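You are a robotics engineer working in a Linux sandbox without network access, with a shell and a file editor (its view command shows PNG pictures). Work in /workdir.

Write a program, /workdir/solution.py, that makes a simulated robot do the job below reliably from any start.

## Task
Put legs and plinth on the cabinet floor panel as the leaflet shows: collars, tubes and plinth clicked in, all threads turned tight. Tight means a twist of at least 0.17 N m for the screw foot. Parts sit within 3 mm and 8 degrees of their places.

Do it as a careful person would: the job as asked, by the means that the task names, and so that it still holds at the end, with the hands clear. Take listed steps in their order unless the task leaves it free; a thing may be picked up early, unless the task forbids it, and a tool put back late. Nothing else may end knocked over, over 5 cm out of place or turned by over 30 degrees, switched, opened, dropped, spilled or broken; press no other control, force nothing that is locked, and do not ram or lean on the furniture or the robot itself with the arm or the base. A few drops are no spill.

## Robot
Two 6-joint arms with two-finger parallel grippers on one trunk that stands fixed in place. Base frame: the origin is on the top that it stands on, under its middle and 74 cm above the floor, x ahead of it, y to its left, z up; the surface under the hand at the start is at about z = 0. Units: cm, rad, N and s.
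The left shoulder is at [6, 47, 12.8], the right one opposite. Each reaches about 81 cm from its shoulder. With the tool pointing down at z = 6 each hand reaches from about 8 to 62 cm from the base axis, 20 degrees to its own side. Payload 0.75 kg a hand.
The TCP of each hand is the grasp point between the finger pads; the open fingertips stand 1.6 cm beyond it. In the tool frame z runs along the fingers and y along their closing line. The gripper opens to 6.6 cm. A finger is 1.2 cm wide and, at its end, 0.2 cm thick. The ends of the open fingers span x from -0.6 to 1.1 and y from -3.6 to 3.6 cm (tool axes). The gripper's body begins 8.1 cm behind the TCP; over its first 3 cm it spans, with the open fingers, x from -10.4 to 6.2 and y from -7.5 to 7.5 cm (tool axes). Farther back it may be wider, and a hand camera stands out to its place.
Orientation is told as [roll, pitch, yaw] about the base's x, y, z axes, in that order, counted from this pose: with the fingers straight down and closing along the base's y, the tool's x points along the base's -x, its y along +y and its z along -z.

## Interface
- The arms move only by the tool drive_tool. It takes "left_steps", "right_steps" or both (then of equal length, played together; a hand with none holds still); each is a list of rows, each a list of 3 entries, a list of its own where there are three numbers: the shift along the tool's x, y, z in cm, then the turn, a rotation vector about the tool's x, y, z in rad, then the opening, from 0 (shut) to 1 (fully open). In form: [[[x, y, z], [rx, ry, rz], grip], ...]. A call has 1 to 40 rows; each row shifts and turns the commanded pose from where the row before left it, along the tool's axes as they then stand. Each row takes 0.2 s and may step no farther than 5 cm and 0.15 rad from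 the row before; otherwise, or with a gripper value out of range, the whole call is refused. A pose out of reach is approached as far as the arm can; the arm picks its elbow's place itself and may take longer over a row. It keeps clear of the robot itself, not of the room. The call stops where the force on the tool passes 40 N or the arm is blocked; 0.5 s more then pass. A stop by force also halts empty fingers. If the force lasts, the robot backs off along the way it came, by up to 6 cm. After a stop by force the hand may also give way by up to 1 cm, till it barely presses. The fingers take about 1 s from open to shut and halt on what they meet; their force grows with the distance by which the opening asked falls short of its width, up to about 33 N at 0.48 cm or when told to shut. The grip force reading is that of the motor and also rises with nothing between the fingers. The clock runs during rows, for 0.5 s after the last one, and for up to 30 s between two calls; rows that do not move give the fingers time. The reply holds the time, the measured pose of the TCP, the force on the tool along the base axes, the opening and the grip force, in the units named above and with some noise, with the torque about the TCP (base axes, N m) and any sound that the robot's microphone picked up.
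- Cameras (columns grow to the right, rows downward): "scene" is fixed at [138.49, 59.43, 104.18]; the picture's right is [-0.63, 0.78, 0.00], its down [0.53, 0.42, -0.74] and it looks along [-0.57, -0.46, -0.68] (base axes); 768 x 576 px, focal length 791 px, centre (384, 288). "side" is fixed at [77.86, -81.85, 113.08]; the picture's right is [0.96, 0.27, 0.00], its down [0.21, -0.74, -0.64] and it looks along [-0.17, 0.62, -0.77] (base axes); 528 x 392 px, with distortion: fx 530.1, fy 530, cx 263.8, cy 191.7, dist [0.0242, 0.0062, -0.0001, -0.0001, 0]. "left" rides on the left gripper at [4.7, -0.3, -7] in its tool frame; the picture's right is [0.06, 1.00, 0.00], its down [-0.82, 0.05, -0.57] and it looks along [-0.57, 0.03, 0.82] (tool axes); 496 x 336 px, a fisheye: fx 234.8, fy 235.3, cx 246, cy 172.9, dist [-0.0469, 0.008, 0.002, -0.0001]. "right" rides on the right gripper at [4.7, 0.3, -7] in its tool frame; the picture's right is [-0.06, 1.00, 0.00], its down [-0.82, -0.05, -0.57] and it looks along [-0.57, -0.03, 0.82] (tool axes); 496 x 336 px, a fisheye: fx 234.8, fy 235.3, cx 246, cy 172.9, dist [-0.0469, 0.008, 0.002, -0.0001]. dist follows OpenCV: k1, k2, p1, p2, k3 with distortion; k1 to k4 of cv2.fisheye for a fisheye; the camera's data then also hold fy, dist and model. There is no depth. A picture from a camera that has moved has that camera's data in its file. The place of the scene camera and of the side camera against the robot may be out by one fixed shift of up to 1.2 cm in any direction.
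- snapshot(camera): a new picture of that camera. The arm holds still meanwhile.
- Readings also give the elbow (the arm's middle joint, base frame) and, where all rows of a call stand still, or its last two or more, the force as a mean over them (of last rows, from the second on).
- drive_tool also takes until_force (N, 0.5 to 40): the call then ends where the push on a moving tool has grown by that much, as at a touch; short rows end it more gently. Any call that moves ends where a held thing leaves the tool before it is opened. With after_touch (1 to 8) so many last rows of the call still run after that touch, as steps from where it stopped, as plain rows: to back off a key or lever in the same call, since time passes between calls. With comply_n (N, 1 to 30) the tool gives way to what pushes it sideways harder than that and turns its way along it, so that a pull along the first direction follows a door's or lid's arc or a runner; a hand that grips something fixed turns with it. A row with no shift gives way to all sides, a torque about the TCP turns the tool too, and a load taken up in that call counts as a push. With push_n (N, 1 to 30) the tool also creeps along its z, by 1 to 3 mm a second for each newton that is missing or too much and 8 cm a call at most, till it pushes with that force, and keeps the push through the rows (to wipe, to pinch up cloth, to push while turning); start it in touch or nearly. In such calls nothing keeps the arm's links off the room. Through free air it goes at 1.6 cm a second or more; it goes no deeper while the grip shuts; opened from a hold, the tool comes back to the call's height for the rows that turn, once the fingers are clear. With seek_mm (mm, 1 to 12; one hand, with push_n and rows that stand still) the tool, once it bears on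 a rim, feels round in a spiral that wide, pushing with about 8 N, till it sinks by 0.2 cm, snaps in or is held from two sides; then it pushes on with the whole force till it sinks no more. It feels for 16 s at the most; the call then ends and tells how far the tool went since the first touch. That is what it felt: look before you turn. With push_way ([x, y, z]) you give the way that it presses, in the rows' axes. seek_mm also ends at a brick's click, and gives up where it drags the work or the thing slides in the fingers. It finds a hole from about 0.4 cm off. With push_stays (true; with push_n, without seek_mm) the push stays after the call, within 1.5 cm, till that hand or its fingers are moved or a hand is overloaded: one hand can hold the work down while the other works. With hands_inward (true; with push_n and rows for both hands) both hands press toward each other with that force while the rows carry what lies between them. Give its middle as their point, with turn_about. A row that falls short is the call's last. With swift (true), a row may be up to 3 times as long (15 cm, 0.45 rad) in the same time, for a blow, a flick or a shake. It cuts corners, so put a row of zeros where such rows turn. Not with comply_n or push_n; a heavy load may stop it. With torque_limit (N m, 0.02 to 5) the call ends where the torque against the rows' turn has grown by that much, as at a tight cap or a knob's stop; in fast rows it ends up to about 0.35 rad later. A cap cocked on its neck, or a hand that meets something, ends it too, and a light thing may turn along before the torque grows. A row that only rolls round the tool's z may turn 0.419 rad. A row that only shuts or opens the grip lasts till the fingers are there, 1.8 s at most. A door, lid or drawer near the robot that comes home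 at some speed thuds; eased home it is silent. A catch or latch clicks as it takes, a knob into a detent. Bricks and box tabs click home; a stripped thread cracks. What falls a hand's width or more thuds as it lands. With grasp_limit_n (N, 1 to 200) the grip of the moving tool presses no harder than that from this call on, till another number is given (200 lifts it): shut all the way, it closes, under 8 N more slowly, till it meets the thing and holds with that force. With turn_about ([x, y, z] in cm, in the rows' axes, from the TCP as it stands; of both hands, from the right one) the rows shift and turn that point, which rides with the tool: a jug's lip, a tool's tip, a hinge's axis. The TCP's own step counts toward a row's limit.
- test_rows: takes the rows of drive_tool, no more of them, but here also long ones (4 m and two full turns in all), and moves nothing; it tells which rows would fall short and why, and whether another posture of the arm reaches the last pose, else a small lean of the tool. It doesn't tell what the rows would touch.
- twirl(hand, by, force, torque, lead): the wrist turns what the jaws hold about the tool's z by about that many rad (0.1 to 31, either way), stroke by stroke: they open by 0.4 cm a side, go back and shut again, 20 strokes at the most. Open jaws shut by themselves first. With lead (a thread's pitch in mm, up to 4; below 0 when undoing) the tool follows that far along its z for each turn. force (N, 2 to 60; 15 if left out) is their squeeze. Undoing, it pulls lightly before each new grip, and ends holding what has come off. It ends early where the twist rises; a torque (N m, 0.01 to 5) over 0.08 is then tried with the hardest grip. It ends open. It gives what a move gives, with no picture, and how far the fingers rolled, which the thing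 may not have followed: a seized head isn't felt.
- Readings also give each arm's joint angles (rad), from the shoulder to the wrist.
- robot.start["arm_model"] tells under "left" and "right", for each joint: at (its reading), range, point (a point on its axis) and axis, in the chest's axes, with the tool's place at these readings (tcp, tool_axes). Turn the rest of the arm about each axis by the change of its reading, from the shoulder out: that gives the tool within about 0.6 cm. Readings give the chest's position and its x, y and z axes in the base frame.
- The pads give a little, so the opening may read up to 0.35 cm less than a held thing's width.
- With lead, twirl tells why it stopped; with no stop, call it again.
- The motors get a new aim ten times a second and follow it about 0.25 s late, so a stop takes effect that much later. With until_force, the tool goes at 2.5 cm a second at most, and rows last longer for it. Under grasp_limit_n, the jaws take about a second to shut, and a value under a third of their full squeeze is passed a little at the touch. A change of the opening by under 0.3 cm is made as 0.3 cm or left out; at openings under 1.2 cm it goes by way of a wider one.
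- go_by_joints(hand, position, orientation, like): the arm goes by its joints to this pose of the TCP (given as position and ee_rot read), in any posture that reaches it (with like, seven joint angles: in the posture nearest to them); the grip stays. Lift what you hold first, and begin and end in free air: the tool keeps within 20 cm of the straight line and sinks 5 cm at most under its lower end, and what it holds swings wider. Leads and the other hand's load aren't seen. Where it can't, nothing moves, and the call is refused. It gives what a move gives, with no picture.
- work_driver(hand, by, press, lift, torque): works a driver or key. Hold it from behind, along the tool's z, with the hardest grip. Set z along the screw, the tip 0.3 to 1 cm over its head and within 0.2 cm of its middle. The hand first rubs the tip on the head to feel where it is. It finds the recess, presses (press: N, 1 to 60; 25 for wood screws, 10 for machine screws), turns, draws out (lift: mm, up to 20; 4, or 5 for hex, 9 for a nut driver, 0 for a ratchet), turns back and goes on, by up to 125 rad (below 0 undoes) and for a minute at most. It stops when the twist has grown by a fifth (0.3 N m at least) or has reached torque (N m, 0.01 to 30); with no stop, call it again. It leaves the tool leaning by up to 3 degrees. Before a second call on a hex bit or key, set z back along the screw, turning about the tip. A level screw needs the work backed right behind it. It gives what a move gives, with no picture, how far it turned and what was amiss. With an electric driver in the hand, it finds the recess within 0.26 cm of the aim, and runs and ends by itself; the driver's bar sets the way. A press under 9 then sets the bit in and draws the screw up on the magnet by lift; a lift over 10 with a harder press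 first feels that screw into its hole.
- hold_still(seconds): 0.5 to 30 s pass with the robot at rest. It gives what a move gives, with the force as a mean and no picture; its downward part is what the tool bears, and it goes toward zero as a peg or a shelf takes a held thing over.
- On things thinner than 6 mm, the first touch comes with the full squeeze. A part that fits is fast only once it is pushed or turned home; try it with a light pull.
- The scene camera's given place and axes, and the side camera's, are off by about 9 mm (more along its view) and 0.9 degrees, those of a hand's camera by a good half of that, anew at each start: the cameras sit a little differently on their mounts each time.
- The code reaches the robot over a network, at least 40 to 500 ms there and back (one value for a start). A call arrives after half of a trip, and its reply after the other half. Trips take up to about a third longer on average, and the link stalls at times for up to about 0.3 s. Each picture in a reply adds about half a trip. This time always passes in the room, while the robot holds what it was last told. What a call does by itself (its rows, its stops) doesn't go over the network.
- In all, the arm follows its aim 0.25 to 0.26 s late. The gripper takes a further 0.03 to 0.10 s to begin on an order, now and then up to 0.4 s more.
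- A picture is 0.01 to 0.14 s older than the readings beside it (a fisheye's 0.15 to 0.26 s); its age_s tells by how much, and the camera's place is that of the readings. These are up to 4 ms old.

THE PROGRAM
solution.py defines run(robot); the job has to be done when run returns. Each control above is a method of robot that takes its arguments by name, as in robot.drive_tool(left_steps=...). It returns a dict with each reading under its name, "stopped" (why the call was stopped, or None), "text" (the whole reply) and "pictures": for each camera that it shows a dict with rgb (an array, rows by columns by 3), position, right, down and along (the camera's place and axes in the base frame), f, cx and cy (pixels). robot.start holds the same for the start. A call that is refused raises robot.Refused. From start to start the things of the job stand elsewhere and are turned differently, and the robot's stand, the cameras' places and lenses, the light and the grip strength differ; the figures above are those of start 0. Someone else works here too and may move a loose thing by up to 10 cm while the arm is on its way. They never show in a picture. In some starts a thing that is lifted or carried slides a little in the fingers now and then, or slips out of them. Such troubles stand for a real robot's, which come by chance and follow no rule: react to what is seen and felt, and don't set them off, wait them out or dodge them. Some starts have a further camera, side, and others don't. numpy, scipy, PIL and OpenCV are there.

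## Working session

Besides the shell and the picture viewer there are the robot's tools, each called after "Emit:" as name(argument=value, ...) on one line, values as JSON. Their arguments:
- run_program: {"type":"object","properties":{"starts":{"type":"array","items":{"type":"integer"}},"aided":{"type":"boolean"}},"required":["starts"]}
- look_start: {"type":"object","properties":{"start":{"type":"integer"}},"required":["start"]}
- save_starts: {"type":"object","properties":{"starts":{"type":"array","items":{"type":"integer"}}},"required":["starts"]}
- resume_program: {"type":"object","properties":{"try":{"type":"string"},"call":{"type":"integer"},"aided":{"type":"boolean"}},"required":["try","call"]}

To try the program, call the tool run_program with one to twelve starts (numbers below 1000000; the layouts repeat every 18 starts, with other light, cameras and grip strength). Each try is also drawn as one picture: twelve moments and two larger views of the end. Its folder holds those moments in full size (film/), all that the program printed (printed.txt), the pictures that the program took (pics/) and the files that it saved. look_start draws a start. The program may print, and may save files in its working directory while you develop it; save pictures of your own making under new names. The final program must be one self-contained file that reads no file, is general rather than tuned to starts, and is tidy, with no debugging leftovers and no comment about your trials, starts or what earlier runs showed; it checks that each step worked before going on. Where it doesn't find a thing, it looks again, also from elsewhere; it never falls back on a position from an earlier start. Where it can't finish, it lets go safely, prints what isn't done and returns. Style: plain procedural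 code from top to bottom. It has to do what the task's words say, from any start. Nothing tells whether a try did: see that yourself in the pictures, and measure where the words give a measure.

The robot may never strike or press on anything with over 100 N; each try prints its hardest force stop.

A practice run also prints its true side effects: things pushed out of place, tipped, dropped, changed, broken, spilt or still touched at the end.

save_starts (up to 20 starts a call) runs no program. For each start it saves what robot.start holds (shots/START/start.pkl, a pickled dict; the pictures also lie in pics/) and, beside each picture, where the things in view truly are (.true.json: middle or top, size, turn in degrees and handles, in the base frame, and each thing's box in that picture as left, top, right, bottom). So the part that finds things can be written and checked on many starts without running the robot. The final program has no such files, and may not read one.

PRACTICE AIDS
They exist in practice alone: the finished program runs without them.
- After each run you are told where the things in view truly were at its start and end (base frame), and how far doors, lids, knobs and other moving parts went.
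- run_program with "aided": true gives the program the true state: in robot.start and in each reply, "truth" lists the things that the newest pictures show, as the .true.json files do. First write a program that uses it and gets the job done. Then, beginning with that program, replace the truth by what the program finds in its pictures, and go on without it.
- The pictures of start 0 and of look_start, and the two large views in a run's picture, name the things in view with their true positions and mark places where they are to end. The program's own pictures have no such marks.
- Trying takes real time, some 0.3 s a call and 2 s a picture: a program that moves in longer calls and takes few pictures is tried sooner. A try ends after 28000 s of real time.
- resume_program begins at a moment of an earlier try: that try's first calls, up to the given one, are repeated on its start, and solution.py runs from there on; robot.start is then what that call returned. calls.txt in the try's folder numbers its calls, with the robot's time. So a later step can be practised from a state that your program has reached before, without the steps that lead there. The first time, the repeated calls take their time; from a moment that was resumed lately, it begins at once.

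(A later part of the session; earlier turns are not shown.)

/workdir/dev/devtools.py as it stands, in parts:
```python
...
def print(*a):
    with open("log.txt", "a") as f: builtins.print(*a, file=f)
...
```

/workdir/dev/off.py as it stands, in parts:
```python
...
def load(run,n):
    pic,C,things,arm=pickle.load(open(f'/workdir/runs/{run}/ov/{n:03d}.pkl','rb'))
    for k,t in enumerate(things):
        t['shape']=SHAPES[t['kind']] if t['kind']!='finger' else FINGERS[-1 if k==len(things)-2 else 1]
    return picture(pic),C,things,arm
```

View /workdir/runs/024_start10/film.png

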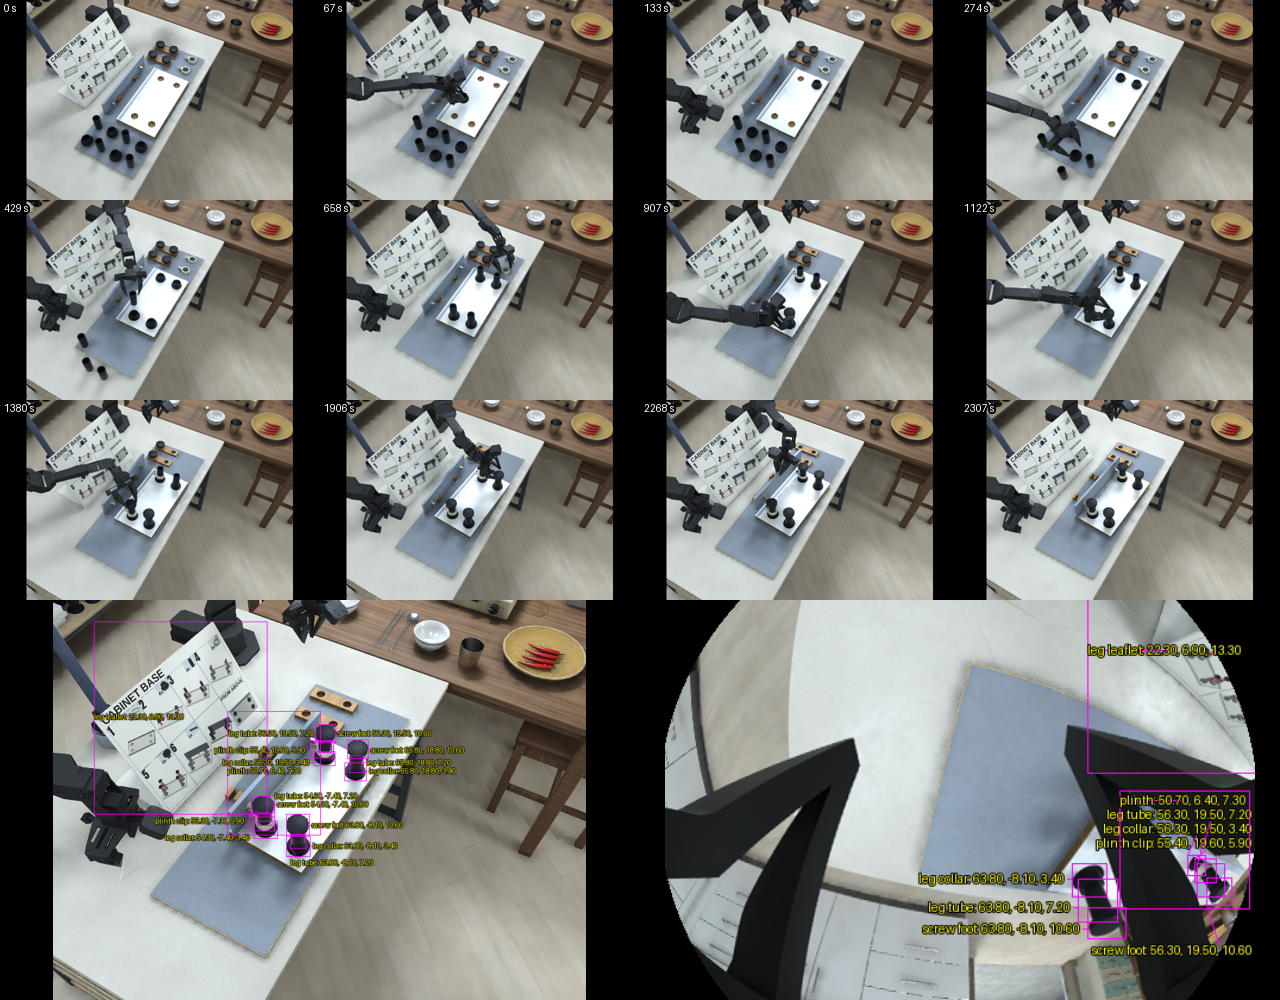

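```bash
cd /workdir; ls shots | tr '\n' ' '; ls shots/10 shots/10/pics 2>/dev/null; python3 - <<'E'
import json,glob
for f in sorted(glob.glob('shots/*/pics/*.true.json')):
    d=json.load(open(f))
    L=d if isinstance(d,list) else d.get('things',d)
    for t in L:
        if 'leaflet' in t['name']: print(f,t)
E
grep -h "leaflet" runs/02[12]*/log.txt | grep -o "leaflet [^;]*" | sort | uniq -c
```

```text
0 1 10 100 11 12 123456 13 14 15 16 17 18 19 2 20 21 213 22 23 27182 3 31337 4 41 4321 5 55555 58 6 7 700001 77 8 812345 9 900017 999 shots/10:
pics
start.pkl

shots/10/pics:
000_left.json
000_left.png
000_left.true.json
000_right.json
000_right.png
000_right.true.json
000_scene.json
000_scene.png
000_scene.true.json
000_side.json
000_side.png
000_side.true.json
shots/0/pics/000_left.true.json {'name': 'leg leaflet', 'centre': [20.3, 3.0, 13.3], 'size': [42.0, 19.3, 26.5], 'yaw': 78.0, 'tilt': 0, 'foot_top_z': [0.0, 26.5], 'box': [-3, -28, 498, 124]}
shots/0/pics/000_right.true.json {'name': 'leg leaflet', 'centre': [20.3, 3.0, 13.3], 'size': [42.0, 19.3, 26.5], 'yaw': 78.0, 'tilt': 0, 'foot_top_z': [0.0, 26.5], 'box': [259, -82, 499, 135]}
shots/0/pics/000_scene.true.json {'name': 'leg leaflet', 'centre': [20.3, 3.0, 13.3], 'size': [42.0, 19.3, 26.5], 'yaw': 78.0, 'tilt': 0, 'foot_top_z': [0.0, 26.5], 'box': [427, 83, 661, 321]}
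shots/0/pics/000_side.true.json {'name': 'leg leaflet', 'centre': [20.3, 3.0, 13.3], 'size': [42.0, 19.3, 26.5], 'yaw': 78.0, 'tilt': 0, 'foot_top_z': [0.0, 26.5], 'box': [41, 58, 207, 250]}
shots/1/pics/000_left.true.json {'name': 'leg leaflet', 'centre': [22.1, 3.2, 13.3], 'size': [42.0, 19.3, 26.5], 'yaw': 86.0, 'tilt': 0, 'foot_top_z': [0.0, 26.5], 'box': [-4, -26, 496, 116]}
shots/1/pics/000_right.true.json {'name': 'leg leaflet', 'centre': [22.1, 3.2, 13.3], 'size': [42.0, 19.3, 26.5], 'yaw': 86.0, 'tilt': 0, 'foot_top_z': [0.0, 26.5], 'box': [469, 65, 498, 124]}
shots/1/pics/000_scene.true.json {'name': 'leg leaflet', 'centre': [22.1, 3.2, 13.3], 'size': [42.0, 19.3, 26.5], 'yaw': 86.0, 'tilt': 0, 'foot_top_z': [0.0, 26.5], 'box': [295, 148, 456, 316]}
shots/1/pics/000_side.true.json {'name': 'leg leaflet', 'centre': [22.1, 3.2, 13.3], 'size': [42.0, 19.3, 26.5], 'yaw': 86.0, 'tilt': 0, 'foot_top_z': [0.0, 26.5], 'box': [298, 95, 430, 240]}
shots/100/pics/000_left.true.json {'name': 'leg leaflet', 'centre': [22.3, 6.9, 13.3], 'size': [42.0, 19.3, 26.5], 'yaw': 86.0, 'tilt': 0, 'foot_top_z': [0.0, 26.5], 'box': [-6, -26, 498, 126]}
shots/100/pics/000_right.true.json {'name': 'leg leaflet', 'centre': [22.3, 6.9, 13.3], 'size': [42.0, 19.3, 26.5], 'yaw': 86.0, 'tilt': 0, 'foot_top_z': [0.0, 26.5]}
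shots/100/pics/000_scene.true.json {'name': 'leg leaflet', 'centre': [22.3, 6.9, 13.3], 'size': [42.0, 19.3, 26.5], 'yaw': 86.0, 'tilt': 0, 'foot_top_z': [0.0, 26.5], 'box': [75, 81, 323, 339]}
shots/100/pics/000_side.true.json {'name': 'leg leaflet', 'centre': [22.3, 6.9, 13.3], 'size': [42.0, 19.3, 26.5], 'yaw': 86.0, 'tilt': 0, 'foot_top_z': [0.0, 26.5], 'box': [328, 38, 509, 231]}
shots/11/pics/000_left.true.json {'name': 'leg leaflet', 'centre': [21.6, 5.6, 13.3], 'size': [42.0, 19.3, 26.5], 'yaw': 92.0, 'tilt': 0, 'foot_top_z': [0.0, 26.5], 'box': [-3, -26, 495, 107]}
shots/11/pics/000_right.true.json {'name': 'leg leaflet', 'centre': [21.6, 5.6, 13.3], 'size': [42.0, 19.3, 26.5], 'yaw': 92.0, 'tilt': 0, 'foot_top_z': [0.0, 26.5], 'box': [314, -76, 488, 75]}
shots/11/pics/000_scene.true.json {'name': 'leg leaflet', 'centre': [21.6, 5.6, 13.3], 'size': [42.0, 19.3, 26.5], 'yaw': 92.0, 'tilt': 0, 'foot_top_z': [0.0, 26.5], 'box': [475, 80, 734, 354]}
shots/11/pics/000_side.true.json {'name': 'leg leaflet', 'centre': [21.6, 5.6, 13.3], 'size': [42.0, 19.3, 26.5], 'yaw': 92.0, 'tilt': 0, 'foot_top_z': [0.0, 26.5], 'box': [79, 47, 241, 206]}
shots/12/pics/000_left.true.json {'name': 'leg leaflet', 'centre': [22.9, 2.3, 13.3], 'size': [42.0, 19.3, 26.5], 'yaw': 89.0, 'tilt': 0, 'foot_top_z': [0.0, 26.5], 'box': [-4, -26, 496, 113]}
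shots/12/pics/000_right.true.json {'name': 'leg leaflet', 'centre': [22.9, 2.3, 13.3], 'size': [42.0, 19.3, 26.5], 'yaw': 89.0, 'tilt': 0, 'foot_top_z': [0.0, 26.5], 'box': [207, -82, 497, 120]}
shots/12/pics/000_scene.true.json {'name': 'leg leaflet', 'centre': [22.9, 2.3, 13.3], 'size': [42.0, 19.3, 26.5], 'yaw': 89.0, 'tilt': 0, 'foot_top_z': [0.0, 26.5], 'box': [0, 60, 293, 398]}
shots/12/pics/000_side.true.json {'name': 'leg leaflet', 'centre': [22.9, 2.3, 13.3], 'size': [42.0, 19.3, 26.5], 'yaw': 89.0, 'tilt': 0, 'foot_top_z': [0.0, 26.5], 'box': [314, 42, 492, 221]}
shots/123456/pics/000_left.true.json {'name': 'leg leaflet', 'centre': [22.9, 2.3, 13.3], 'size': [42.0, 19.3, 26.5], 'yaw': 89.0, 'tilt': 0, 'foot_top_z': [0.0, 26.5], 'box': [-4, -26, 496, 113]}
shots/123456/pics/000_right.true.json {'name': 'leg leaflet', 'centre': [22.9, 2.3, 13.3], 'size': [42.0, 19.3, 26.5], 'yaw': 89.0, 'tilt': 0, 'foot_top_z': [0.0, 26.5], 'box': [251, -82, 497, 121]}
shots/123456/pics/000_scene.true.json {'name': 'leg leaflet', 'centre': [22.9, 2.3, 13.3], 'size': [42.0, 19.3, 26.5], 'yaw': 89.0, 'tilt': 0, 'foot_top_z': [0.0, 26.5], 'box': [473, 101, 700, 360]}
shots/123456/pics/000_side.true.json {'name': 'leg leaflet', 'centre': [22.9, 2.3, 13.3], 'size': [42.0, 19.3, 26.5], 'yaw': 89.0, 'tilt': 0, 'foot_top_z': [0.0, 26.5], 'box': [58, 23, 228, 226]}
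shots/13/pics/000_left.true.json {'name': 'leg leaflet', 'centre': [16.3, 4.0, 13.3], 'size': [42.0, 19.3, 26.5], 'yaw': 91.0, 'tilt': 0, 'foot_top_z': [0.0, 26.5], 'box': [1, -33, 481, 85]}
shots/13/pics/000_right.true.json {'name': 'leg leaflet', 'centre': [16.3, 4.0, 13.3], 'size': [42.0, 19.3, 26.5], 'yaw': 91.0, 'tilt': 0, 'foot_top_z': [0.0, 26.5], 'box': [480, 70, 493, 94]}
shots/13/pics/000_scene.true.json {'name': 'leg leaflet', 'centre': [16.3, 4.0, 13.3], 'size': [42.0, 19.3, 26.5], 'yaw': 91.0, 'tilt': 0, 'foot_top_z': [0.0, 26.5], 'box': [267, 113, 423, 306]}
shots/13/pics/000_side.true.json {'name': 'leg leaflet', 'centre': [16.3, 4.0, 13.3], 'size': [42.0, 19.3, 26.5], 'yaw': 91.0, 'tilt': 0, 'foot_top_z': [0.0, 26.5], 'box': [326, 93, 466, 247]}
shots/14/pics/000_left.true.json {'name': 'leg leaflet', 'centre': [20.9, 8.6, 13.3], 'size': [42.0, 19.3, 26.5], 'yaw': 88.0, 'tilt': 0, 'foot_top_z': [0.0, 26.5], 'box': [1, -29, 495, 108]}
shots/14/pics/000_right.true.json {'name': 'leg leaflet', 'centre': [20.9, 8.6, 13.3], 'size': [42.0, 19.3, 26.5], 'yaw': 88.0, 'tilt': 0, 'foot_top_z': [0.0, 26.5], 'box': [342, -70, 485, 64]}
shots/14/pics/000_scene.true.json {'name': 'leg leaflet', 'centre': [20.9, 8.6, 13.3], 'size': [42.0, 19.3, 26.5], 'yaw': 88.0, 'tilt': 0, 'foot_top_z': [0.0, 26.5], 'box': [1, 36, 282, 330]}
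shots/14/pics/000_side.true.json {'name': 'leg leaflet', 'centre': [20.9, 8.6, 13.3], 'size': [42.0, 19.3, 26.5], 'yaw': 88.0, 'tilt': 0, 'foot_top_z': [0.0, 26.5], 'box': [337, 57, 520, 235]}
shots/15/pics/000_left.true.json {'name': 'leg leaflet', 'centre': [20.5, 8.5, 13.3], 'size': [42.0, 19.3, 26.5], 'yaw': 82.0, 'tilt': 0, 'foot_top_z': [0.0, 26.5], 'box': [-3, -26, 495, 106]}
shots/15/pics/000_right.true.json {'name': 'leg leaflet', 'centre': [20.5, 8.5, 13.3], 'size': [42.0, 19.3, 26.5], 'yaw': 82.0, 'tilt': 0, 'foot_top_z': [0.0, 26.5], 'box': [273, -82, 487, 70]}
shots/15/pics/000_scene.true.json {'name': 'leg leaflet', 'centre': [20.5, 8.5, 13.3], 'size': [42.0, 19.3, 26.5], 'yaw': 82.0, 'tilt': 0, 'foot_top_z': [0.0, 26.5], 'box': [80, 0, 333, 266]}
shots/15/pics/000_side.true.json {'name': 'leg leaflet', 'centre': [20.5, 8.5, 13.3], 'size': [42.0, 19.3, 26.5], 'yaw': 82.0, 'tilt': 0, 'foot_top_z': [0.0, 26.5], 'box': [338, 46, 517, 232]}
shots/16/pics/000_left.true.json {'name': 'leg leaflet', 'centre': [19.7, 2.4, 13.3], 'size': [42.0, 19.3, 26.5], 'yaw': 95.0, 'tilt': 0, 'foot_top_z': [0.0, 26.5], 'box': [-5, -26, 497, 117]}
shots/16/pics/000_right.true.json {'name': 'leg leaflet', 'centre': [19.7, 2.4, 13.3], 'size': [42.0, 19.3, 26.5], 'yaw': 95.0, 'tilt': 0, 'foot_top_z': [0.0, 26.5], 'box': [218, -82, 498, 123]}
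shots/16/pics/000_scene.true.json {'name': 'leg leaflet', 'centre': [19.7, 2.4, 13.3], 'size': [42.0, 19.3, 26.5], 'yaw': 95.0, 'tilt': 0, 'foot_top_z': [0.0, 26.5], 'box': [469, 110, 714, 348]}
shots/16/pics/000_side.true.json {'name': 'leg leaflet', 'centre': [19.7, 2.4, 13.3], 'size': [42.0, 19.3, 26.5], 'yaw': 95.0, 'tilt': 0, 'foot_top_z': [0.0, 26.5], 'box': [48, 64, 203, 245]}
shots/17/pics/000_left.true.json {'name': 'leg leaflet', 'centre': [19.8, 4.0, 13.3], 'size': [42.0, 19.3, 26.5], 'yaw': 96.0, 'tilt': 0, 'foot_top_z': [0.0, 26.5], 'box': [-1, -26, 493, 97]}
shots/17/pics/000_right.true.json {'name': 'leg leaflet', 'centre': [19.8, 4.0, 13.3], 'size': [42.0, 19.3, 26.5], 'yaw': 96.0, 'tilt': 0, 'foot_top_z': [0.0, 26.5], 'box': [488, 95, 496, 112]}
shots/17/pics/000_scene.true.json {'name': 'leg leaflet', 'centre': [19.8, 4.0, 13.3], 'size': [42.0, 19.3, 26.5], 'yaw': 96.0, 'tilt': 0, 'foot_top_z': [0.0, 26.5], 'box': [459, 150, 661, 359]}
shots/17/pics/000_side.true.json {'name': 'leg leaflet', 'centre': [19.8, 4.0, 13.3], 'size': [42.0, 19.3, 26.5], 'yaw': 96.0, 'tilt': 0, 'foot_top_z': [0.0, 26.5], 'box': [40, 25, 207, 215]}
shots/18/pics/000_left.true.json {'name': 'leg leaflet', 'centre': [20.3, 3.0, 13.3], 'size': [42.0, 19.3, 26.5], 'yaw': 78.0, 'tilt': 0, 'foot_top_z': [0.0, 26.5], 'box': [-6, -26, 498, 125]}
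shots/18/pics/000_right.true.json {'name': 'leg leaflet', 'centre': [20.3, 3.0, 13.3], 'size': [42.0, 19.3, 26.5], 'yaw': 78.0, 'tilt': 0, 'foot_top_z': [0.0, 26.5], 'box': [477, 74, 497, 118]}
shots/18/pics/000_scene.true.json {'name': 'leg leaflet', 'centre': [20.3, 3.0, 13.3], 'size': [42.0, 19.3, 26.5], 'yaw': 78.0, 'tilt': 0, 'foot_top_z': [0.0, 26.5], 'box': [28, 81, 297, 347]}
shots/18/pics/000_side.true.json {'name': 'leg leaflet', 'centre': [20.3, 3.0, 13.3], 'size': [42.0, 19.3, 26.5], 'yaw': 78.0, 'tilt': 0, 'foot_top_z': [0.0, 26.5], 'box': [304, 85, 441, 233]}
shots/19/pics/000_left.true.json {'name': 'leg leaflet', 'centre': [22.1, 3.2, 13.3], 'size': [42.0, 19.3, 26.5], 'yaw': 86.0, 'tilt': 0, 'foot_top_z': [0.0, 26.5], 'box': [-4, -26, 496, 114]}
shots/19/pics/000_right.true.json {'name': 'leg leaflet', 'centre': [22.1, 3.2, 13.3], 'size': [42.0, 19.3, 26.5], 'yaw': 86.0, 'tilt': 0, 'foot_top_z': [0.0, 26.5], 'box': [281, -81, 497, 121]}
shots/19/pics/000_scene.true.json {'name': 'leg leaflet', 'centre': [22.1, 3.2, 13.3], 'size': [42.0, 19.3, 26.5], 'yaw': 86.0, 'tilt': 0, 'foot_top_z': [0.0, 26.5], 'box': [460, 49, 726, 316]}
shots/19/pics/000_side.true.json {'name': 'leg leaflet', 'centre': [22.1, 3.2, 13.3], 'size': [42.0, 19.3, 26.5], 'yaw': 86.0, 'tilt': 0, 'foot_top_z': [0.0, 26.5], 'box': [295, 96, 413, 221]}
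shots/2/pics/000_left.true.json {'name': 'leg leaflet', 'centre': [17.2, 2.1, 13.3], 'size': [42.0, 19.3, 26.5], 'yaw': 88.0, 'tilt': 0, 'foot_top_z': [0.0, 26.5], 'box': [0, -26, 492, 93]}
shots/2/pics/000_right.true.json {'name': 'leg leaflet', 'centre': [17.2, 2.1, 13.3], 'size': [42.0, 19.3, 26.5], 'yaw': 88.0, 'tilt': 0, 'foot_top_z': [0.0, 26.5], 'box': [235, -82, 496, 110]}
shots/2/pics/000_scene.true.json {'name': 'leg leaflet', 'centre': [17.2, 2.1, 13.3], 'size': [42.0, 19.3, 26.5], 'yaw': 88.0, 'tilt': 0, 'foot_top_z': [0.0, 26.5], 'box': [48, 14, 312, 313]}
shots/2/pics/000_side.true.json {'name': 'leg leaflet', 'centre': [17.2, 2.1, 13.3], 'size': [42.0, 19.3, 26.5], 'yaw': 88.0, 'tilt': 0, 'foot_top_z': [0.0, 26.5], 'box': [347, 52, 518, 235]}
shots/20/pics/000_left.true.json {'name': 'leg leaflet', 'centre': [17.2, 2.1, 13.3], 'size': [42.0, 19.3, 26.5], 'yaw': 88.0, 'tilt': 0, 'foot_top_z': [0.0, 26.5], 'box': [0, -26, 492, 93]}
shots/20/pics/000_right.true.json {'name': 'leg leaflet', 'centre': [17.2, 2.1, 13.3], 'size': [42.0, 19.3, 26.5], 'yaw': 88.0, 'tilt': 0, 'foot_top_z': [0.0, 26.5], 'box': [204, -82, 495, 108]}
shots/20/pics/000_scene.true.json {'name': 'leg leaflet', 'centre': [17.2, 2.1, 13.3], 'size': [42.0, 19.3, 26.5], 'yaw': 88.0, 'tilt': 0, 'foot_top_z': [0.0, 26.5], 'box': [0, 34, 289, 350]}
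shots/20/pics/000_side.true.json {'name': 'leg leaflet', 'centre': [17.2, 2.1, 13.3], 'size': [42.0, 19.3, 26.5], 'yaw': 88.0, 'tilt': 0, 'foot_top_z': [0.0, 26.5], 'box': [322, 30, 511, 205]}
shots/21/pics/000_left.true.json {'name': 'leg leaflet', 'centre': [20.8, 3.4, 13.3], 'size': [42.0, 19.3, 26.5], 'yaw': 79.0, 'tilt': 0, 'foot_top_z': [0.0, 26.5], 'box': [-4, -26, 496, 115]}
shots/21/pics/000_right.true.json {'name': 'leg leaflet', 'centre': [20.8, 3.4, 13.3], 'size': [42.0, 19.3, 26.5], 'yaw': 79.0, 'tilt': 0, 'foot_top_z': [0.0, 26.5], 'box': [296, -79, 498, 123]}
shots/21/pics/000_scene.true.json {'name': 'leg leaflet', 'centre': [20.8, 3.4, 13.3], 'size': [42.0, 19.3, 26.5], 'yaw': 79.0, 'tilt': 0, 'foot_top_z': [0.0, 26.5], 'box': [456, 77, 717, 318]}
shots/21/pics/000_side.true.json {'name': 'leg leaflet', 'centre': [20.8, 3.4, 13.3], 'size': [42.0, 19.3, 26.5], 'yaw': 79.0, 'tilt': 0, 'foot_top_z': [0.0, 26.5], 'box': [49, 49, 214, 233]}
shots/213/pics/000_left.true.json {'name': 'leg leaflet', 'centre': [20.5, 8.5, 13.3], 'size': [42.0, 19.3, 26.5], 'yaw': 82.0, 'tilt': 0, 'foot_top_z': [0.0, 26.5], 'box': [-3, -26, 495, 105]}
shots/213/pics/000_right.true.json {'name': 'leg leaflet', 'centre': [20.5, 8.5, 13.3], 'size': [42.0, 19.3, 26.5], 'yaw': 82.0, 'tilt': 0, 'foot_top_z': [0.0, 26.5], 'box': [278, -81, 488, 75]}
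shots/213/pics/000_scene.true.json {'name': 'leg leaflet', 'centre': [20.5, 8.5, 13.3], 'size': [42.0, 19.3, 26.5], 'yaw': 82.0, 'tilt': 0, 'foot_top_z': [0.0, 26.5], 'box': [514, 80, 750, 363]}
shots/213/pics/000_side.true.json {'name': 'leg leaflet', 'centre': [20.5, 8.5, 13.3], 'size': [42.0, 19.3, 26.5], 'yaw': 82.0, 'tilt': 0, 'foot_top_z': [0.0, 26.5], 'box': [41, -12, 224, 168]}
shots/22/pics/000_left.true.json {'name': 'leg leaflet', 'centre': [18.5, 4.0, 13.3], 'size': [42.0, 19.3, 26.5], 'yaw': 98.0, 'tilt': 0, 'foot_top_z': [0.0, 26.5], 'box': [-2, -44, 468, 101]}
shots/22/pics/000_right.true.json {'name': 'leg leaflet', 'centre': [18.5, 4.0, 13.3], 'size': [42.0, 19.3, 26.5], 'yaw': 98.0, 'tilt': 0, 'foot_top_z': [0.0, 26.5], 'box': [358, -65, 475, 37]}
shots/22/pics/000_scene.true.json {'name': 'leg leaflet', 'centre': [18.5, 4.0, 13.3], 'size': [42.0, 19.3, 26.5], 'yaw': 98.0, 'tilt': 0, 'foot_top_z': [0.0, 26.5], 'box': [465, 81, 758, 344]}
shots/22/pics/000_side.true.json {'name': 'leg leaflet', 'centre': [18.5, 4.0, 13.3], 'size': [42.0, 19.3, 26.5], 'yaw': 98.0, 'tilt': 0, 'foot_top_z': [0.0, 26.5], 'box': [70, 50, 226, 215]}
shots/23/pics/000_left.true.json {'name': 'leg leaflet', 'centre': [17.6, 2.4, 13.3], 'size': [42.0, 19.3, 26.5], 'yaw': 88.0, 'tilt': 0, 'foot_top_z': [0.0, 26.5], 'box': [0, -34, 481, 90]}
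shots/23/pics/000_right.true.json {'name': 'leg leaflet', 'centre': [17.6, 2.4, 13.3], 'size': [42.0, 19.3, 26.5], 'yaw': 88.0, 'tilt': 0, 'foot_top_z': [0.0, 26.5], 'box': [248, -83, 493, 98]}
shots/23/pics/000_scene.true.json {'name': 'leg leaflet', 'centre': [17.6, 2.4, 13.3], 'size': [42.0, 19.3, 26.5], 'yaw': 88.0, 'tilt': 0, 'foot_top_z': [0.0, 26.5], 'box': [0, 46, 277, 381]}
shots/23/pics/000_side.true.json {'name': 'leg leaflet', 'centre': [17.6, 2.4, 13.3], 'size': [42.0, 19.3, 26.5], 'yaw': 88.0, 'tilt': 0, 'foot_top_z': [0.0, 26.5], 'box': [324, 74, 440, 216]}
shots/27182/pics/000_left.true.json {'name': 'leg leaflet', 'centre': [17.2, 2.1, 13.3], 'size': [42.0, 19.3, 26.5], 'yaw': 88.0, 'tilt': 0, 'foot_top_z': [0.0, 26.5], 'box': [-1, -26, 493, 95]}
shots/27182/pics/000_right.true.json {'name': 'leg leaflet', 'centre': [17.2, 2.1, 13.3], 'size': [42.0, 19.3, 26.5], 'yaw': 88.0, 'tilt': 0, 'foot_top_z': [0.0, 26.5], 'box': [262, -82, 492, 93]}
shots/27182/pics/000_scene.true.json {'name': 'leg leaflet', 'centre': [17.2, 2.1, 13.3], 'size': [42.0, 19.3, 26.5], 'yaw': 88.0, 'tilt': 0, 'foot_top_z': [0.0, 26.5], 'box': [508, 83, 739, 351]}
shots/27182/pics/000_side.true.json {'name': 'leg leaflet', 'centre': [17.2, 2.1, 13.3], 'size': [42.0, 19.3, 26.5], 'yaw': 88.0, 'tilt': 0, 'foot_top_z': [0.0, 26.5], 'box': [312, 74, 435, 207]}
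shots/3/pics/000_left.true.json {'name': 'leg leaflet', 'centre': [20.8, 3.4, 13.3], 'size': [42.0, 19.3, 26.5], 'yaw': 79.0, 'tilt': 0, 'foot_top_z': [0.0, 26.5], 'box': [-5, -26, 497, 118]}
shots/3/pics/000_right.true.json {'name': 'leg leaflet', 'centre': [20.8, 3.4, 13.3], 'size': [42.0, 19.3, 26.5], 'yaw': 79.0, 'tilt': 0, 'foot_top_z': [0.0, 26.5], 'box': [268, -82, 499, 132]}
shots/3/pics/000_scene.true.json {'name': 'leg leaflet', 'centre': [20.8, 3.4, 13.3], 'size': [42.0, 19.3, 26.5], 'yaw': 79.0, 'tilt': 0, 'foot_top_z': [0.0, 26.5], 'box': [519, 74, 754, 349]}
shots/3/pics/000_side.true.json {'name': 'leg leaflet', 'centre': [20.8, 3.4, 13.3], 'size': [42.0, 19.3, 26.5], 'yaw': 79.0, 'tilt': 0, 'foot_top_z': [0.0, 26.5], 'box': [58, 21, 232, 218]}
shots/31337/pics/000_left.true.json {'name': 'leg leaflet', 'centre': [19.8, 4.0, 13.3], 'size': [42.0, 19.3, 26.5], 'yaw': 96.0, 'tilt': 0, 'foot_top_z': [0.0, 26.5], 'box': [-2, -31, 488, 100]}
shots/31337/pics/000_right.true.json {'name': 'leg leaflet', 'centre': [19.8, 4.0, 13.3], 'size': [42.0, 19.3, 26.5], 'yaw': 96.0, 'tilt': 0, 'foot_top_z': [0.0, 26.5]}
shots/31337/pics/000_scene.true.json {'name': 'leg leaflet', 'centre': [19.8, 4.0, 13.3], 'size': [42.0, 19.3, 26.5], 'yaw': 96.0, 'tilt': 0, 'foot_top_z': [0.0, 26.5], 'box': [312, 120, 462, 279]}
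shots/31337/pics/000_side.true.json {'name': 'leg leaflet', 'centre': [19.8, 4.0, 13.3], 'size': [42.0, 19.3, 26.5], 'yaw': 96.0, 'tilt': 0, 'foot_top_z': [0.0, 26.5], 'box': [314, 93, 460, 247]}
shots/4/pics/000_left.true.json {'name': 'leg leaflet', 'centre': [18.5, 4.0, 13.3], 'size': [42.0, 19.3, 26.5], 'yaw': 98.0, 'tilt': 0, 'foot_top_z': [0.0, 26.5], 'box': [-2, -50, 457, 101]}
shots/4/pics/000_right.true.json {'name': 'leg leaflet', 'centre': [18.5, 4.0, 13.3], 'size': [42.0, 19.3, 26.5], 'yaw': 98.0, 'tilt': 0, 'foot_top_z': [0.0, 26.5], 'box': [248, -83, 497, 121]}
shots/4/pics/000_scene.true.json {'name': 'leg leaflet', 'centre': [18.5, 4.0, 13.3], 'size': [42.0, 19.3, 26.5], 'yaw': 98.0, 'tilt': 0, 'foot_top_z': [0.0, 26.5], 'box': [468, 74, 738, 340]}
shots/4/pics/000_side.true.json {'name': 'leg leaflet', 'centre': [18.5, 4.0, 13.3], 'size': [42.0, 19.3, 26.5], 'yaw': 98.0, 'tilt': 0, 'foot_top_z': [0.0, 26.5], 'box': [44, -12, 216, 177]}
shots/41/pics/000_left.true.json {'name': 'leg leaflet', 'centre': [17.6, 2.4, 13.3], 'size': [42.0, 19.3, 26.5], 'yaw': 88.0, 'tilt': 0, 'foot_top_z': [0.0, 26.5], 'box': [7, 11, 41, 64]}
shots/41/pics/000_right.true.json {'name': 'leg leaflet', 'centre': [17.6, 2.4, 13.3], 'size': [42.0, 19.3, 26.5], 'yaw': 88.0, 'tilt': 0, 'foot_top_z': [0.0, 26.5], 'box': [256, -82, 494, 100]}
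shots/41/pics/000_scene.true.json {'name': 'leg leaflet', 'centre': [17.6, 2.4, 13.3], 'size': [42.0, 19.3, 26.5], 'yaw': 88.0, 'tilt': 0, 'foot_top_z': [0.0, 26.5], 'box': [22, 84, 297, 369]}
shots/41/pics/000_side.true.json {'name': 'leg leaflet', 'centre': [17.6, 2.4, 13.3], 'size': [42.0, 19.3, 26.5], 'yaw': 88.0, 'tilt': 0, 'foot_top_z': [0.0, 26.5], 'box': [344, 40, 510, 225]}
shots/4321/pics/000_left.true.json {'name': 'leg leaflet', 'centre': [22.1, 3.2, 13.3], 'size': [42.0, 19.3, 26.5], 'yaw': 86.0, 'tilt': 0, 'foot_top_z': [0.0, 26.5], 'box': [-7, -26, 499, 135]}
shots/4321/pics/000_right.true.json {'name': 'leg leaflet', 'centre': [22.1, 3.2, 13.3], 'size': [42.0, 19.3, 26.5], 'yaw': 86.0, 'tilt': 0, 'foot_top_z': [0.0, 26.5], 'box': [258, -82, 493, 94]}
shots/4321/pics/000_scene.true.json {'name': 'leg leaflet', 'centre': [22.1, 3.2, 13.3], 'size': [42.0, 19.3, 26.5], 'yaw': 86.0, 'tilt': 0, 'foot_top_z': [0.0, 26.5], 'box': [0, 47, 289, 359]}
shots/4321/pics/000_side.true.json {'name': 'leg leaflet', 'centre': [22.1, 3.2, 13.3], 'size': [42.0, 19.3, 26.5], 'yaw': 86.0, 'tilt': 0, 'foot_top_z': [0.0, 26.5], 'box': [337, 66, 502, 234]}
shots/5/pics/000_left.true.json {'name': 'leg leaflet', 'centre': [17.6, 2.4, 13.3], 'size': [42.0, 19.3, 26.5], 'yaw': 88.0, 'tilt': 0, 'foot_top_z': [0.0, 26.5], 'box': [-1, -39, 475, 94]}
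shots/5/pics/000_right.true.json {'name': 'leg leaflet', 'centre': [17.6, 2.4, 13.3], 'size': [42.0, 19.3, 26.5], 'yaw': 88.0, 'tilt': 0, 'foot_top_z': [0.0, 26.5], 'box': [242, -83, 493, 96]}
shots/5/pics/000_scene.true.json {'name': 'leg leaflet', 'centre': [17.6, 2.4, 13.3], 'size': [42.0, 19.3, 26.5], 'yaw': 88.0, 'tilt': 0, 'foot_top_z': [0.0, 26.5], 'box': [27, 0, 311, 267]}
shots/5/pics/000_side.true.json {'name': 'leg leaflet', 'centre': [17.6, 2.4, 13.3], 'size': [42.0, 19.3, 26.5], 'yaw': 88.0, 'tilt': 0, 'foot_top_z': [0.0, 26.5], 'box': [323, 38, 509, 214]}
shots/55555/pics/000_left.true.json {'name': 'leg leaflet', 'centre': [20.1, 9.1, 13.3], 'size': [42.0, 19.3, 26.5], 'yaw': 94.0, 'tilt': 0, 'foot_top_z': [0.0, 26.5], 'box': [5, -29, 491, 88]}
shots/55555/pics/000_right.true.json {'name': 'leg leaflet', 'centre': [20.1, 9.1, 13.3], 'size': [42.0, 19.3, 26.5], 'yaw': 94.0, 'tilt': 0, 'foot_top_z': [0.0, 26.5], 'box': [325, -74, 488, 76]}
shots/55555/pics/000_scene.true.json {'name': 'leg leaflet', 'centre': [20.1, 9.1, 13.3], 'size': [42.0, 19.3, 26.5], 'yaw': 94.0, 'tilt': 0, 'foot_top_z': [0.0, 26.5], 'box': [495, 129, 739, 394]}
shots/55555/pics/000_side.true.json {'name': 'leg leaflet', 'centre': [20.1, 9.1, 13.3], 'size': [42.0, 19.3, 26.5], 'yaw': 94.0, 'tilt': 0, 'foot_top_z': [0.0, 26.5], 'box': [62, 20, 223, 193]}
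shots/58/pics/000_left.true.json {'name': 'leg leaflet', 'centre': [18.5, 4.0, 13.3], 'size': [42.0, 19.3, 26.5], 'yaw': 98.0, 'tilt': 0, 'foot_top_z': [0.0, 26.5], 'box': [-2, -38, 477, 101]}
shots/58/pics/000_right.true.json {'name': 'leg leaflet', 'centre': [18.5, 4.0, 13.3], 'size': [42.0, 19.3, 26.5], 'yaw': 98.0, 'tilt': 0, 'foot_top_z': [0.0, 26.5], 'box': [480, 81, 497, 120]}
shots/58/pics/000_scene.true.json {'name': 'leg leaflet', 'centre': [18.5, 4.0, 13.3], 'size': [42.0, 19.3, 26.5], 'yaw': 98.0, 'tilt': 0, 'foot_top_z': [0.0, 26.5], 'box': [46, 11, 296, 297]}
shots/58/pics/000_side.true.json {'name': 'leg leaflet', 'centre': [18.5, 4.0, 13.3], 'size': [42.0, 19.3, 26.5], 'yaw': 98.0, 'tilt': 0, 'foot_top_z': [0.0, 26.5], 'box': [312, 116, 434, 255]}
shots/6/pics/000_left.true.json {'name': 'leg leaflet', 'centre': [17.9, 5.1, 13.3], 'size': [42.0, 19.3, 26.5], 'yaw': 88.0, 'tilt': 0, 'foot_top_z': [0.0, 26.5], 'box': [2, -26, 490, 83]}
shots/6/pics/000_right.true.json {'name': 'leg leaflet', 'centre': [17.9, 5.1, 13.3], 'size': [42.0, 19.3, 26.5], 'yaw': 88.0, 'tilt': 0, 'foot_top_z': [0.0, 26.5], 'box': [320, -75, 478, 43]}
shots/6/pics/000_scene.true.json {'name': 'leg leaflet', 'centre': [17.9, 5.1, 13.3], 'size': [42.0, 19.3, 26.5], 'yaw': 88.0, 'tilt': 0, 'foot_top_z': [0.0, 26.5], 'box': [506, 109, 758, 377]}
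shots/6/pics/000_side.true.json {'name': 'leg leaflet', 'centre': [17.9, 5.1, 13.3], 'size': [42.0, 19.3, 26.5], 'yaw': 88.0, 'tilt': 0, 'foot_top_z': [0.0, 26.5], 'box': [44, 34, 225, 218]}
shots/7/pics/000_left.true.json {'name': 'leg leaflet', 'centre': [20.1, 9.1, 13.3], 'size': [42.0, 19.3, 26.5], 'yaw': 94.0, 'tilt': 0, 'foot_top_z': [0.0, 26.5], 'box': [1, -26, 491, 88]}
shots/7/pics/000_right.true.json {'name': 'leg leaflet', 'centre': [20.1, 9.1, 13.3], 'size': [42.0, 19.3, 26.5], 'yaw': 94.0, 'tilt': 0, 'foot_top_z': [0.0, 26.5], 'box': [293, -80, 490, 83]}
shots/7/pics/000_scene.true.json {'name': 'leg leaflet', 'centre': [20.1, 9.1, 13.3], 'size': [42.0, 19.3, 26.5], 'yaw': 94.0, 'tilt': 0, 'foot_top_z': [0.0, 26.5], 'box': [41, 0, 302, 305]}
shots/7/pics/000_side.true.json {'name': 'leg leaflet', 'centre': [20.1, 9.1, 13.3], 'size': [42.0, 19.3, 26.5], 'yaw': 94.0, 'tilt': 0, 'foot_top_z': [0.0, 26.5], 'box': [331, 86, 505, 262]}
shots/700001/pics/000_left.true.json {'name': 'leg leaflet', 'centre': [19.8, 4.0, 13.3], 'size': [42.0, 19.3, 26.5], 'yaw': 96.0, 'tilt': 0, 'foot_top_z': [0.0, 26.5], 'box': [-1, -26, 493, 97]}
shots/700001/pics/000_right.true.json {'name': 'leg leaflet', 'centre': [19.8, 4.0, 13.3], 'size': [42.0, 19.3, 26.5], 'yaw': 96.0, 'tilt': 0, 'foot_top_z': [0.0, 26.5], 'box': [236, -82, 498, 125]}
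shots/700001/pics/000_scene.true.json {'name': 'leg leaflet', 'centre': [19.8, 4.0, 13.3], 'size': [42.0, 19.3, 26.5], 'yaw': 96.0, 'tilt': 0, 'foot_top_z': [0.0, 26.5], 'box': [479, 73, 763, 336]}
shots/700001/pics/000_side.true.json {'name': 'leg leaflet', 'centre': [19.8, 4.0, 13.3], 'size': [42.0, 19.3, 26.5], 'yaw': 96.0, 'tilt': 0, 'foot_top_z': [0.0, 26.5], 'box': [64, 33, 224, 212]}
shots/77/pics/000_left.true.json {'name': 'leg leaflet', 'centre': [17.6, 2.4, 13.3], 'size': [42.0, 19.3, 26.5], 'yaw': 88.0, 'tilt': 0, 'foot_top_z': [0.0, 26.5], 'box': [-1, -30, 487, 96]}
shots/77/pics/000_right.true.json {'name': 'leg leaflet', 'centre': [17.6, 2.4, 13.3], 'size': [42.0, 19.3, 26.5], 'yaw': 88.0, 'tilt': 0, 'foot_top_z': [0.0, 26.5], 'box': [258, -82, 494, 101]}
shots/77/pics/000_scene.true.json {'name': 'leg leaflet', 'centre': [17.6, 2.4, 13.3], 'size': [42.0, 19.3, 26.5], 'yaw': 88.0, 'tilt': 0, 'foot_top_z': [0.0, 26.5], 'box': [481, 66, 743, 326]}
shots/77/pics/000_side.true.json {'name': 'leg leaflet', 'centre': [17.6, 2.4, 13.3], 'size': [42.0, 19.3, 26.5], 'yaw': 88.0, 'tilt': 0, 'foot_top_z': [0.0, 26.5], 'box': [43, 17, 210, 213]}
shots/8/pics/000_left.true.json {'name': 'leg leaflet', 'centre': [21.0, 6.8, 13.3], 'size': [42.0, 19.3, 26.5], 'yaw': 97.0, 'tilt': 0, 'foot_top_z': [0.0, 26.5], 'box': [-2, -26, 494, 99]}
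shots/8/pics/000_right.true.json {'name': 'leg leaflet', 'centre': [21.0, 6.8, 13.3], 'size': [42.0, 19.3, 26.5], 'yaw': 97.0, 'tilt': 0, 'foot_top_z': [0.0, 26.5], 'box': [285, -80, 498, 124]}
shots/8/pics/000_scene.true.json {'name': 'leg leaflet', 'centre': [21.0, 6.8, 13.3], 'size': [42.0, 19.3, 26.5], 'yaw': 97.0, 'tilt': 0, 'foot_top_z': [0.0, 26.5], 'box': [462, 93, 728, 355]}
shots/8/pics/000_side.true.json {'name': 'leg leaflet', 'centre': [21.0, 6.8, 13.3], 'size': [42.0, 19.3, 26.5], 'yaw': 97.0, 'tilt': 0, 'foot_top_z': [0.0, 26.5], 'box': [55, 9, 236, 202]}
shots/812345/pics/000_left.true.json {'name': 'leg leaflet', 'centre': [17.6, 2.4, 13.3], 'size': [42.0, 19.3, 26.5], 'yaw': 88.0, 'tilt': 0, 'foot_top_z': [0.0, 26.5], 'box': [9, 13, 37, 59]}
shots/812345/pics/000_right.true.json {'name': 'leg leaflet', 'centre': [17.6, 2.4, 13.3], 'size': [42.0, 19.3, 26.5], 'yaw': 88.0, 'tilt': 0, 'foot_top_z': [0.0, 26.5], 'box': [270, -82, 485, 65]}
shots/812345/pics/000_scene.true.json {'name': 'leg leaflet', 'centre': [17.6, 2.4, 13.3], 'size': [42.0, 19.3, 26.5], 'yaw': 88.0, 'tilt': 0, 'foot_top_z': [0.0, 26.5], 'box': [438, 84, 629, 329]}
shots/812345/pics/000_side.true.json {'name': 'leg leaflet', 'centre': [17.6, 2.4, 13.3], 'size': [42.0, 19.3, 26.5], 'yaw': 88.0, 'tilt': 0, 'foot_top_z': [0.0, 26.5], 'box': [99, 41, 244, 189]}
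shots/9/pics/000_left.true.json {'name': 'leg leaflet', 'centre': [18.9, 2.9, 13.3], 'size': [42.0, 19.3, 26.5], 'yaw': 94.0, 'tilt': 0, 'foot_top_z': [0.0, 26.5], 'box': [0, -27, 491, 90]}
shots/9/pics/000_right.true.json {'name': 'leg leaflet', 'centre': [18.9, 2.9, 13.3], 'size': [42.0, 19.3, 26.5], 'yaw': 94.0, 'tilt': 0, 'foot_top_z': [0.0, 26.5]}
shots/9/pics/000_scene.true.json {'name': 'leg leaflet', 'centre': [18.9, 2.9, 13.3], 'size': [42.0, 19.3, 26.5], 'yaw': 94.0, 'tilt': 0, 'foot_top_z': [0.0, 26.5], 'box': [298, 113, 453, 278]}
shots/9/pics/000_side.true.json {'name': 'leg leaflet', 'centre': [18.9, 2.9, 13.3], 'size': [42.0, 19.3, 26.5], 'yaw': 94.0, 'tilt': 0, 'foot_top_z': [0.0, 26.5], 'box': [319, 76, 475, 234]}
shots/900017/pics/000_left.true.json {'name': 'leg leaflet', 'centre': [19.8, 4.0, 13.3], 'size': [42.0, 19.3, 26.5], 'yaw': 96.0, 'tilt': 0, 'foot_top_z': [0.0, 26.5], 'box': [-1, -26, 493, 94]}
shots/900017/pics/000_right.true.json {'name': 'leg leaflet', 'centre': [19.8, 4.0, 13.3], 'size': [42.0, 19.3, 26.5], 'yaw': 96.0, 'tilt': 0, 'foot_top_z': [0.0, 26.5], 'box': [338, -71, 475, 36]}
shots/900017/pics/000_scene.true.json {'name': 'leg leaflet', 'centre': [19.8, 4.0, 13.3], 'size': [42.0, 19.3, 26.5], 'yaw': 96.0, 'tilt': 0, 'foot_top_z': [0.0, 26.5], 'box': [446, 61, 737, 317]}
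shots/900017/pics/000_side.true.json {'name': 'leg leaflet', 'centre': [19.8, 4.0, 13.3], 'size': [42.0, 19.3, 26.5], 'yaw': 96.0, 'tilt': 0, 'foot_top_z': [0.0, 26.5], 'box': [78, 47, 251, 195]}
shots/999/pics/000_left.true.json {'name': 'leg leaflet', 'centre': [18.9, 2.9, 13.3], 'size': [42.0, 19.3, 26.5], 'yaw': 94.0, 'tilt': 0, 'foot_top_z': [0.0, 26.5], 'box': [0, -37, 476, 91]}
shots/999/pics/000_right.true.json {'name': 'leg leaflet', 'centre': [18.9, 2.9, 13.3], 'size': [42.0, 19.3, 26.5], 'yaw': 94.0, 'tilt': 0, 'foot_top_z': [0.0, 26.5], 'box': [487, 90, 496, 111]}
shots/999/pics/000_scene.true.json {'name': 'leg leaflet', 'centre': [18.9, 2.9, 13.3], 'size': [42.0, 19.3, 26.5], 'yaw': 94.0, 'tilt': 0, 'foot_top_z': [0.0, 26.5], 'box': [286, 132, 435, 311]}
shots/999/pics/000_side.true.json {'name': 'leg leaflet', 'centre': [18.9, 2.9, 13.3], 'size': [42.0, 19.3, 26.5], 'yaw': 94.0, 'tilt': 0, 'foot_top_z': [0.0, 26.5], 'box': [336, 58, 495, 240]}
      2 leaflet [20.1, 9.1, 13.3] y94
      5 leaflet [20.5, 8.5, 13.3] y82
      3 leaflet [22.5, 7.1, 13.3] y87
```

```bash
cd /workdir; grep -hE "^(Setback|Stopping|Letting|Looking|Not done|Legs and)" runs/02[12]*/log.txt | sort | uniq -c; for r in 022_start0 022_start13; do python3 dev/summ.py runs/$r | cut -c1-170; done
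```

```text
      3 Legs and plinth are fitted.
      6 Not done: clip 1, clip 3, foot 2, foot 1, foot 4, foot 3, plinth.
      1 Not done: collar 3, collar 2, collar 1, tube 4, tube 2, tube 3, tube 1, clip 1, clip 3, foot 2, foot 1, foot 4, foot 3, plinth.
      1 Not done: foot 3, plinth.
      1 Not done: tube 1, clip 1, clip 3, foot 2, foot 1, foot 4, foot 3, plinth.
      1 Not done: tube 3, tube 1, clip 1, clip 3, foot 2, foot 1, foot 4, foot 3, plinth.
      5 Setback: a clip does not get to its place.
      6 Setback: a clip is not where it was seen.
      5 Setback: a collar does not get to its place.
      2 Setback: a collar is not where it was seen.
      1 Setback: a foot does not go into its seat.
     29 Setback: a part is not to be found.
      2 Setback: a plinth is not where it was seen.
      1 Setback: a tube is not where it was seen.
      1 Setback: row 1 steps farther than a row can; nothing moved.
      1 Setback: row 18 steps farther than a row can; nothing moved.
     12 Setback: the fingers have no hold of a foot.
      4 Setback: the left hand's picture does not match the kit.
      1 Setback: the right arm does not reach [ 45.9 -32.3  10.1].
      1 Setback: the right arm does not reach [ 46.  -32.5  13.6].
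      1 Setback: the right arm does not reach [ 46.1 -32.1  11.5].
      5 Setback: the right hand's picture does not match the kit.
      6 Stopping, as a clip could not be fitted.
      1 Stopping, as a collar could not be fitted.
      1 Stopping, as a foot could not be fitted.
      3 Stopping, as a tube could not be fitted.
== runs/022_start0
   28 r collar ->(57,1) t0.7 w4.12 L(-1.1,0.0,-0)
   71 l collar ->(66,20) t0.7 w4.12 L(0.4,-0.0,-8) P1:17.2
  115 r tube   ->(44,-38) t0.2 w3.24 SLID[0.05, 0.02, 0.04][0.5, -2.1, -0.0] L(-2.2,-1.5,1)
  154 r collar ->(57,1) t0.7 w4.16 L(-3.5,1.3,-0)
  184 l collar ->(56,20) t0.7 w4.12 L(-0.7,0.5,1) SLID[-0.1, 0.12, 0.0][3.0, 2.8, -0.0] L(1.1,0.3,0) SLID[-0.08, 0.09, 0.01][2.4, 2.0, -0.1] L(-1.9,0.2,-8) P1:12.2
  248 r tube   ->(60,-38) t0.3 w3.2 SLID[0.13, 0.03, 0.0][0.4, -2.4, 0.0] L(-1.2,-0.6,1)
  284 r collar ->(66,-7) t0.8 w4.16 L(0.7,-0.1,-4) P1:9.64
  321 r collar ->(57,-7) t0.9 w4.16 L(0.2,0.1,-2) P1:19.6
  367 r tube   ->(53,1) t0.6 w3.24 L(-2.8,0.1,0)
  397 l tube   ->(66,20) t0.6 w3.2 L(-0.3,0.6,-3) P1:24.9
  446 r tube   ->(66,-7) t0.8 w3.24 SLID[0.3, 0.17, -0.0][1.3, -2.0, -0.0] L(0.9,0.2,-3) L(0.6,-0.3,-0) L(-0.1,0.0,-2) P1:22.0
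  528 r tube   ->(52,1) t0.6 w3.28 SLID[0.18, 0.32, -0.0][2.0, -1.4, -0.0] L(-2.4,-1.5,1)
  560 l tube   ->(56,20) t0.6 w3.24 L(1.6,-1.4,-2) P1:25.4
  605 r tube   ->(56,-7) t0.5 w3.28 L(0.4,2.3,-2) P1:18.3
  654 l clip   ->(56,5) t0.6 w4.36 L(-1.4,-0.8,-0)
  690 r clip   ->(56,-7) t0.7 w4.32 L(-1.2,0.1,-0) SLID[0.07, 0.0, 0.06][-0.4, 0.7, 3.6]
  743 l clip   ->(56,20) t0.3 w4.24 L(-0.1,1.0,-13)
  782 l foot   ->(58,5) t0.7 w5.0 L(-1.3,0.2,0)
  819 r foot   ->(66,-7) t1.0 w5.04 L(0.2,0.5,-1) L(1.8,0.1,-1) L(0.9,1.8,0) L(0.1,0.4,0) L(0.2,-0.2,1) L(1.6,1.3,1) L(1.2,0.5,2) L(-0.9,0.6,2) L(-0.6,-1.8,-1) STOP !!Set
 1236 l foot   ->(56,-8) t1.1 !!Setback: the left hand's picture does not match the kit.
 1283 l foot   ->(56,-8) t1.1 !!Setback: the left hand's picture does not match the kit.
 1328 l foot   ->(56,-8) t1.1 w5.0 SLID[0.21, -0.4, 0.03][-3.7, -2.0, -0.0] L(0.2,-1.3,-1) L(0.9,-1.2,1) L(0.0,-1.1,-3)
 1641 l foot   ->(66,19) t0.7 w5.04 L(1.7,-0.6,-3)
 1934 l foot   ->(54,20) t0.2 w5.0 L(0.1,-0.4,-8)
 2119 l plinth ->(51,6) t0.5 !!Setback: a plinth is not where it was seen.
 2157 l plinth ->(51,6) t0.5 !!Setback: a plinth is not where it was seen.
 2198 l plinth ->(51,6) t0.4 w1.16 L(-0.1,-0.8,-7) P1:17.0 !!Legs and plinth are fitted.
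== runs/022_start13
   30 r collar ->(55,1) t0.7 w4.12 L(-2.0,0.7,1)
   72 l collar ->(65,20) t0.7 w4.09 L(-1.2,0.3,-8) P1:15.9
  114 r tube   ->(59,-38) t0.2 w3.24 L(-0.9,-2.4,0)
  152 r collar ->(53,1) t0.6 w4.07 L(1.9,-1.8,0)
  181 l collar ->(55,20) t0.6 w4.14 L(-1.4,0.3,-8) P1:17.3
  224 r tube   ->(43,-38) t0.3 w3.22 SLID[0.12, 0.03, 0.02][0.7, -2.7, 0.0] L(-1.0,-2.9,1)
  262 r collar ->(65,-7) t0.8 w4.19 L(1.0,0.1,-8) P1:28.4
  304 r collar ->(55,-7) t0.9 w4.14 L(-0.8,-0.1,-8) P1:16.2
  343 r tube   ->(51,-1) t0.5 w3.24 L(-1.3,-0.7,1)
  374 l tube   ->(65,20) t0.6 w3.24 L(1.7,-0.7,0) P1:26.9
  422 r tube   ->(65,-7) t0.8 w3.24 L(0.8,0.8,-2) P1:27.2
  468 r tube   ->(51,-1) t0.5 w3.22 L(2.9,-1.7,1)
  499 l tube   ->(55,20) t0.6 w3.22 L(-1.0,-0.5,-8) P1:23.6
  540 r tube   ->(55,-7) t0.5 w3.27 L(-0.2,-0.5,-8) P1:23.0
  586 l clip   ->(55,3) t0.6 w4.37 L(0.8,-0.5,-0)
  623 r clip   ->(55,-7) t0.8 w4.26 L(0.2,1.2,-0)
  667 l clip   ->(55,20) t0.3 w4.35 L(-0.4,1.2,-11)
  705 l foot   ->(55,5) t0.5 w4.99 L(1.1,1.6,-0)
  739 r foot   ->(65,-7) t0.9 w4.99 L(0.5,0.3,-9) STOP !!Setback: the fingers have no hold of a foot.
 1047 l foot   ->(54,-8) t1.0 w5.04 SLID[0.17, -0.15, 0.04][-2.4, -2.3, -0.0] L(-0.1,-0.6,-3) STOP STOP
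 1331 l foot   ->(64,17) t0.7 w5.04 L(-0.5,-0.1,-11) STOP !!Setback: the fingers have no hold of a foot.
 1661 l foot   ->(53,20) t0.2 w5.04 L(-0.5,0.9,-2)
 1870 l plinth ->(50,7) t0.4 w1.15 L(-3.1,0.4,-10) P1:12.5 !!Legs and plinth are fitted.
```

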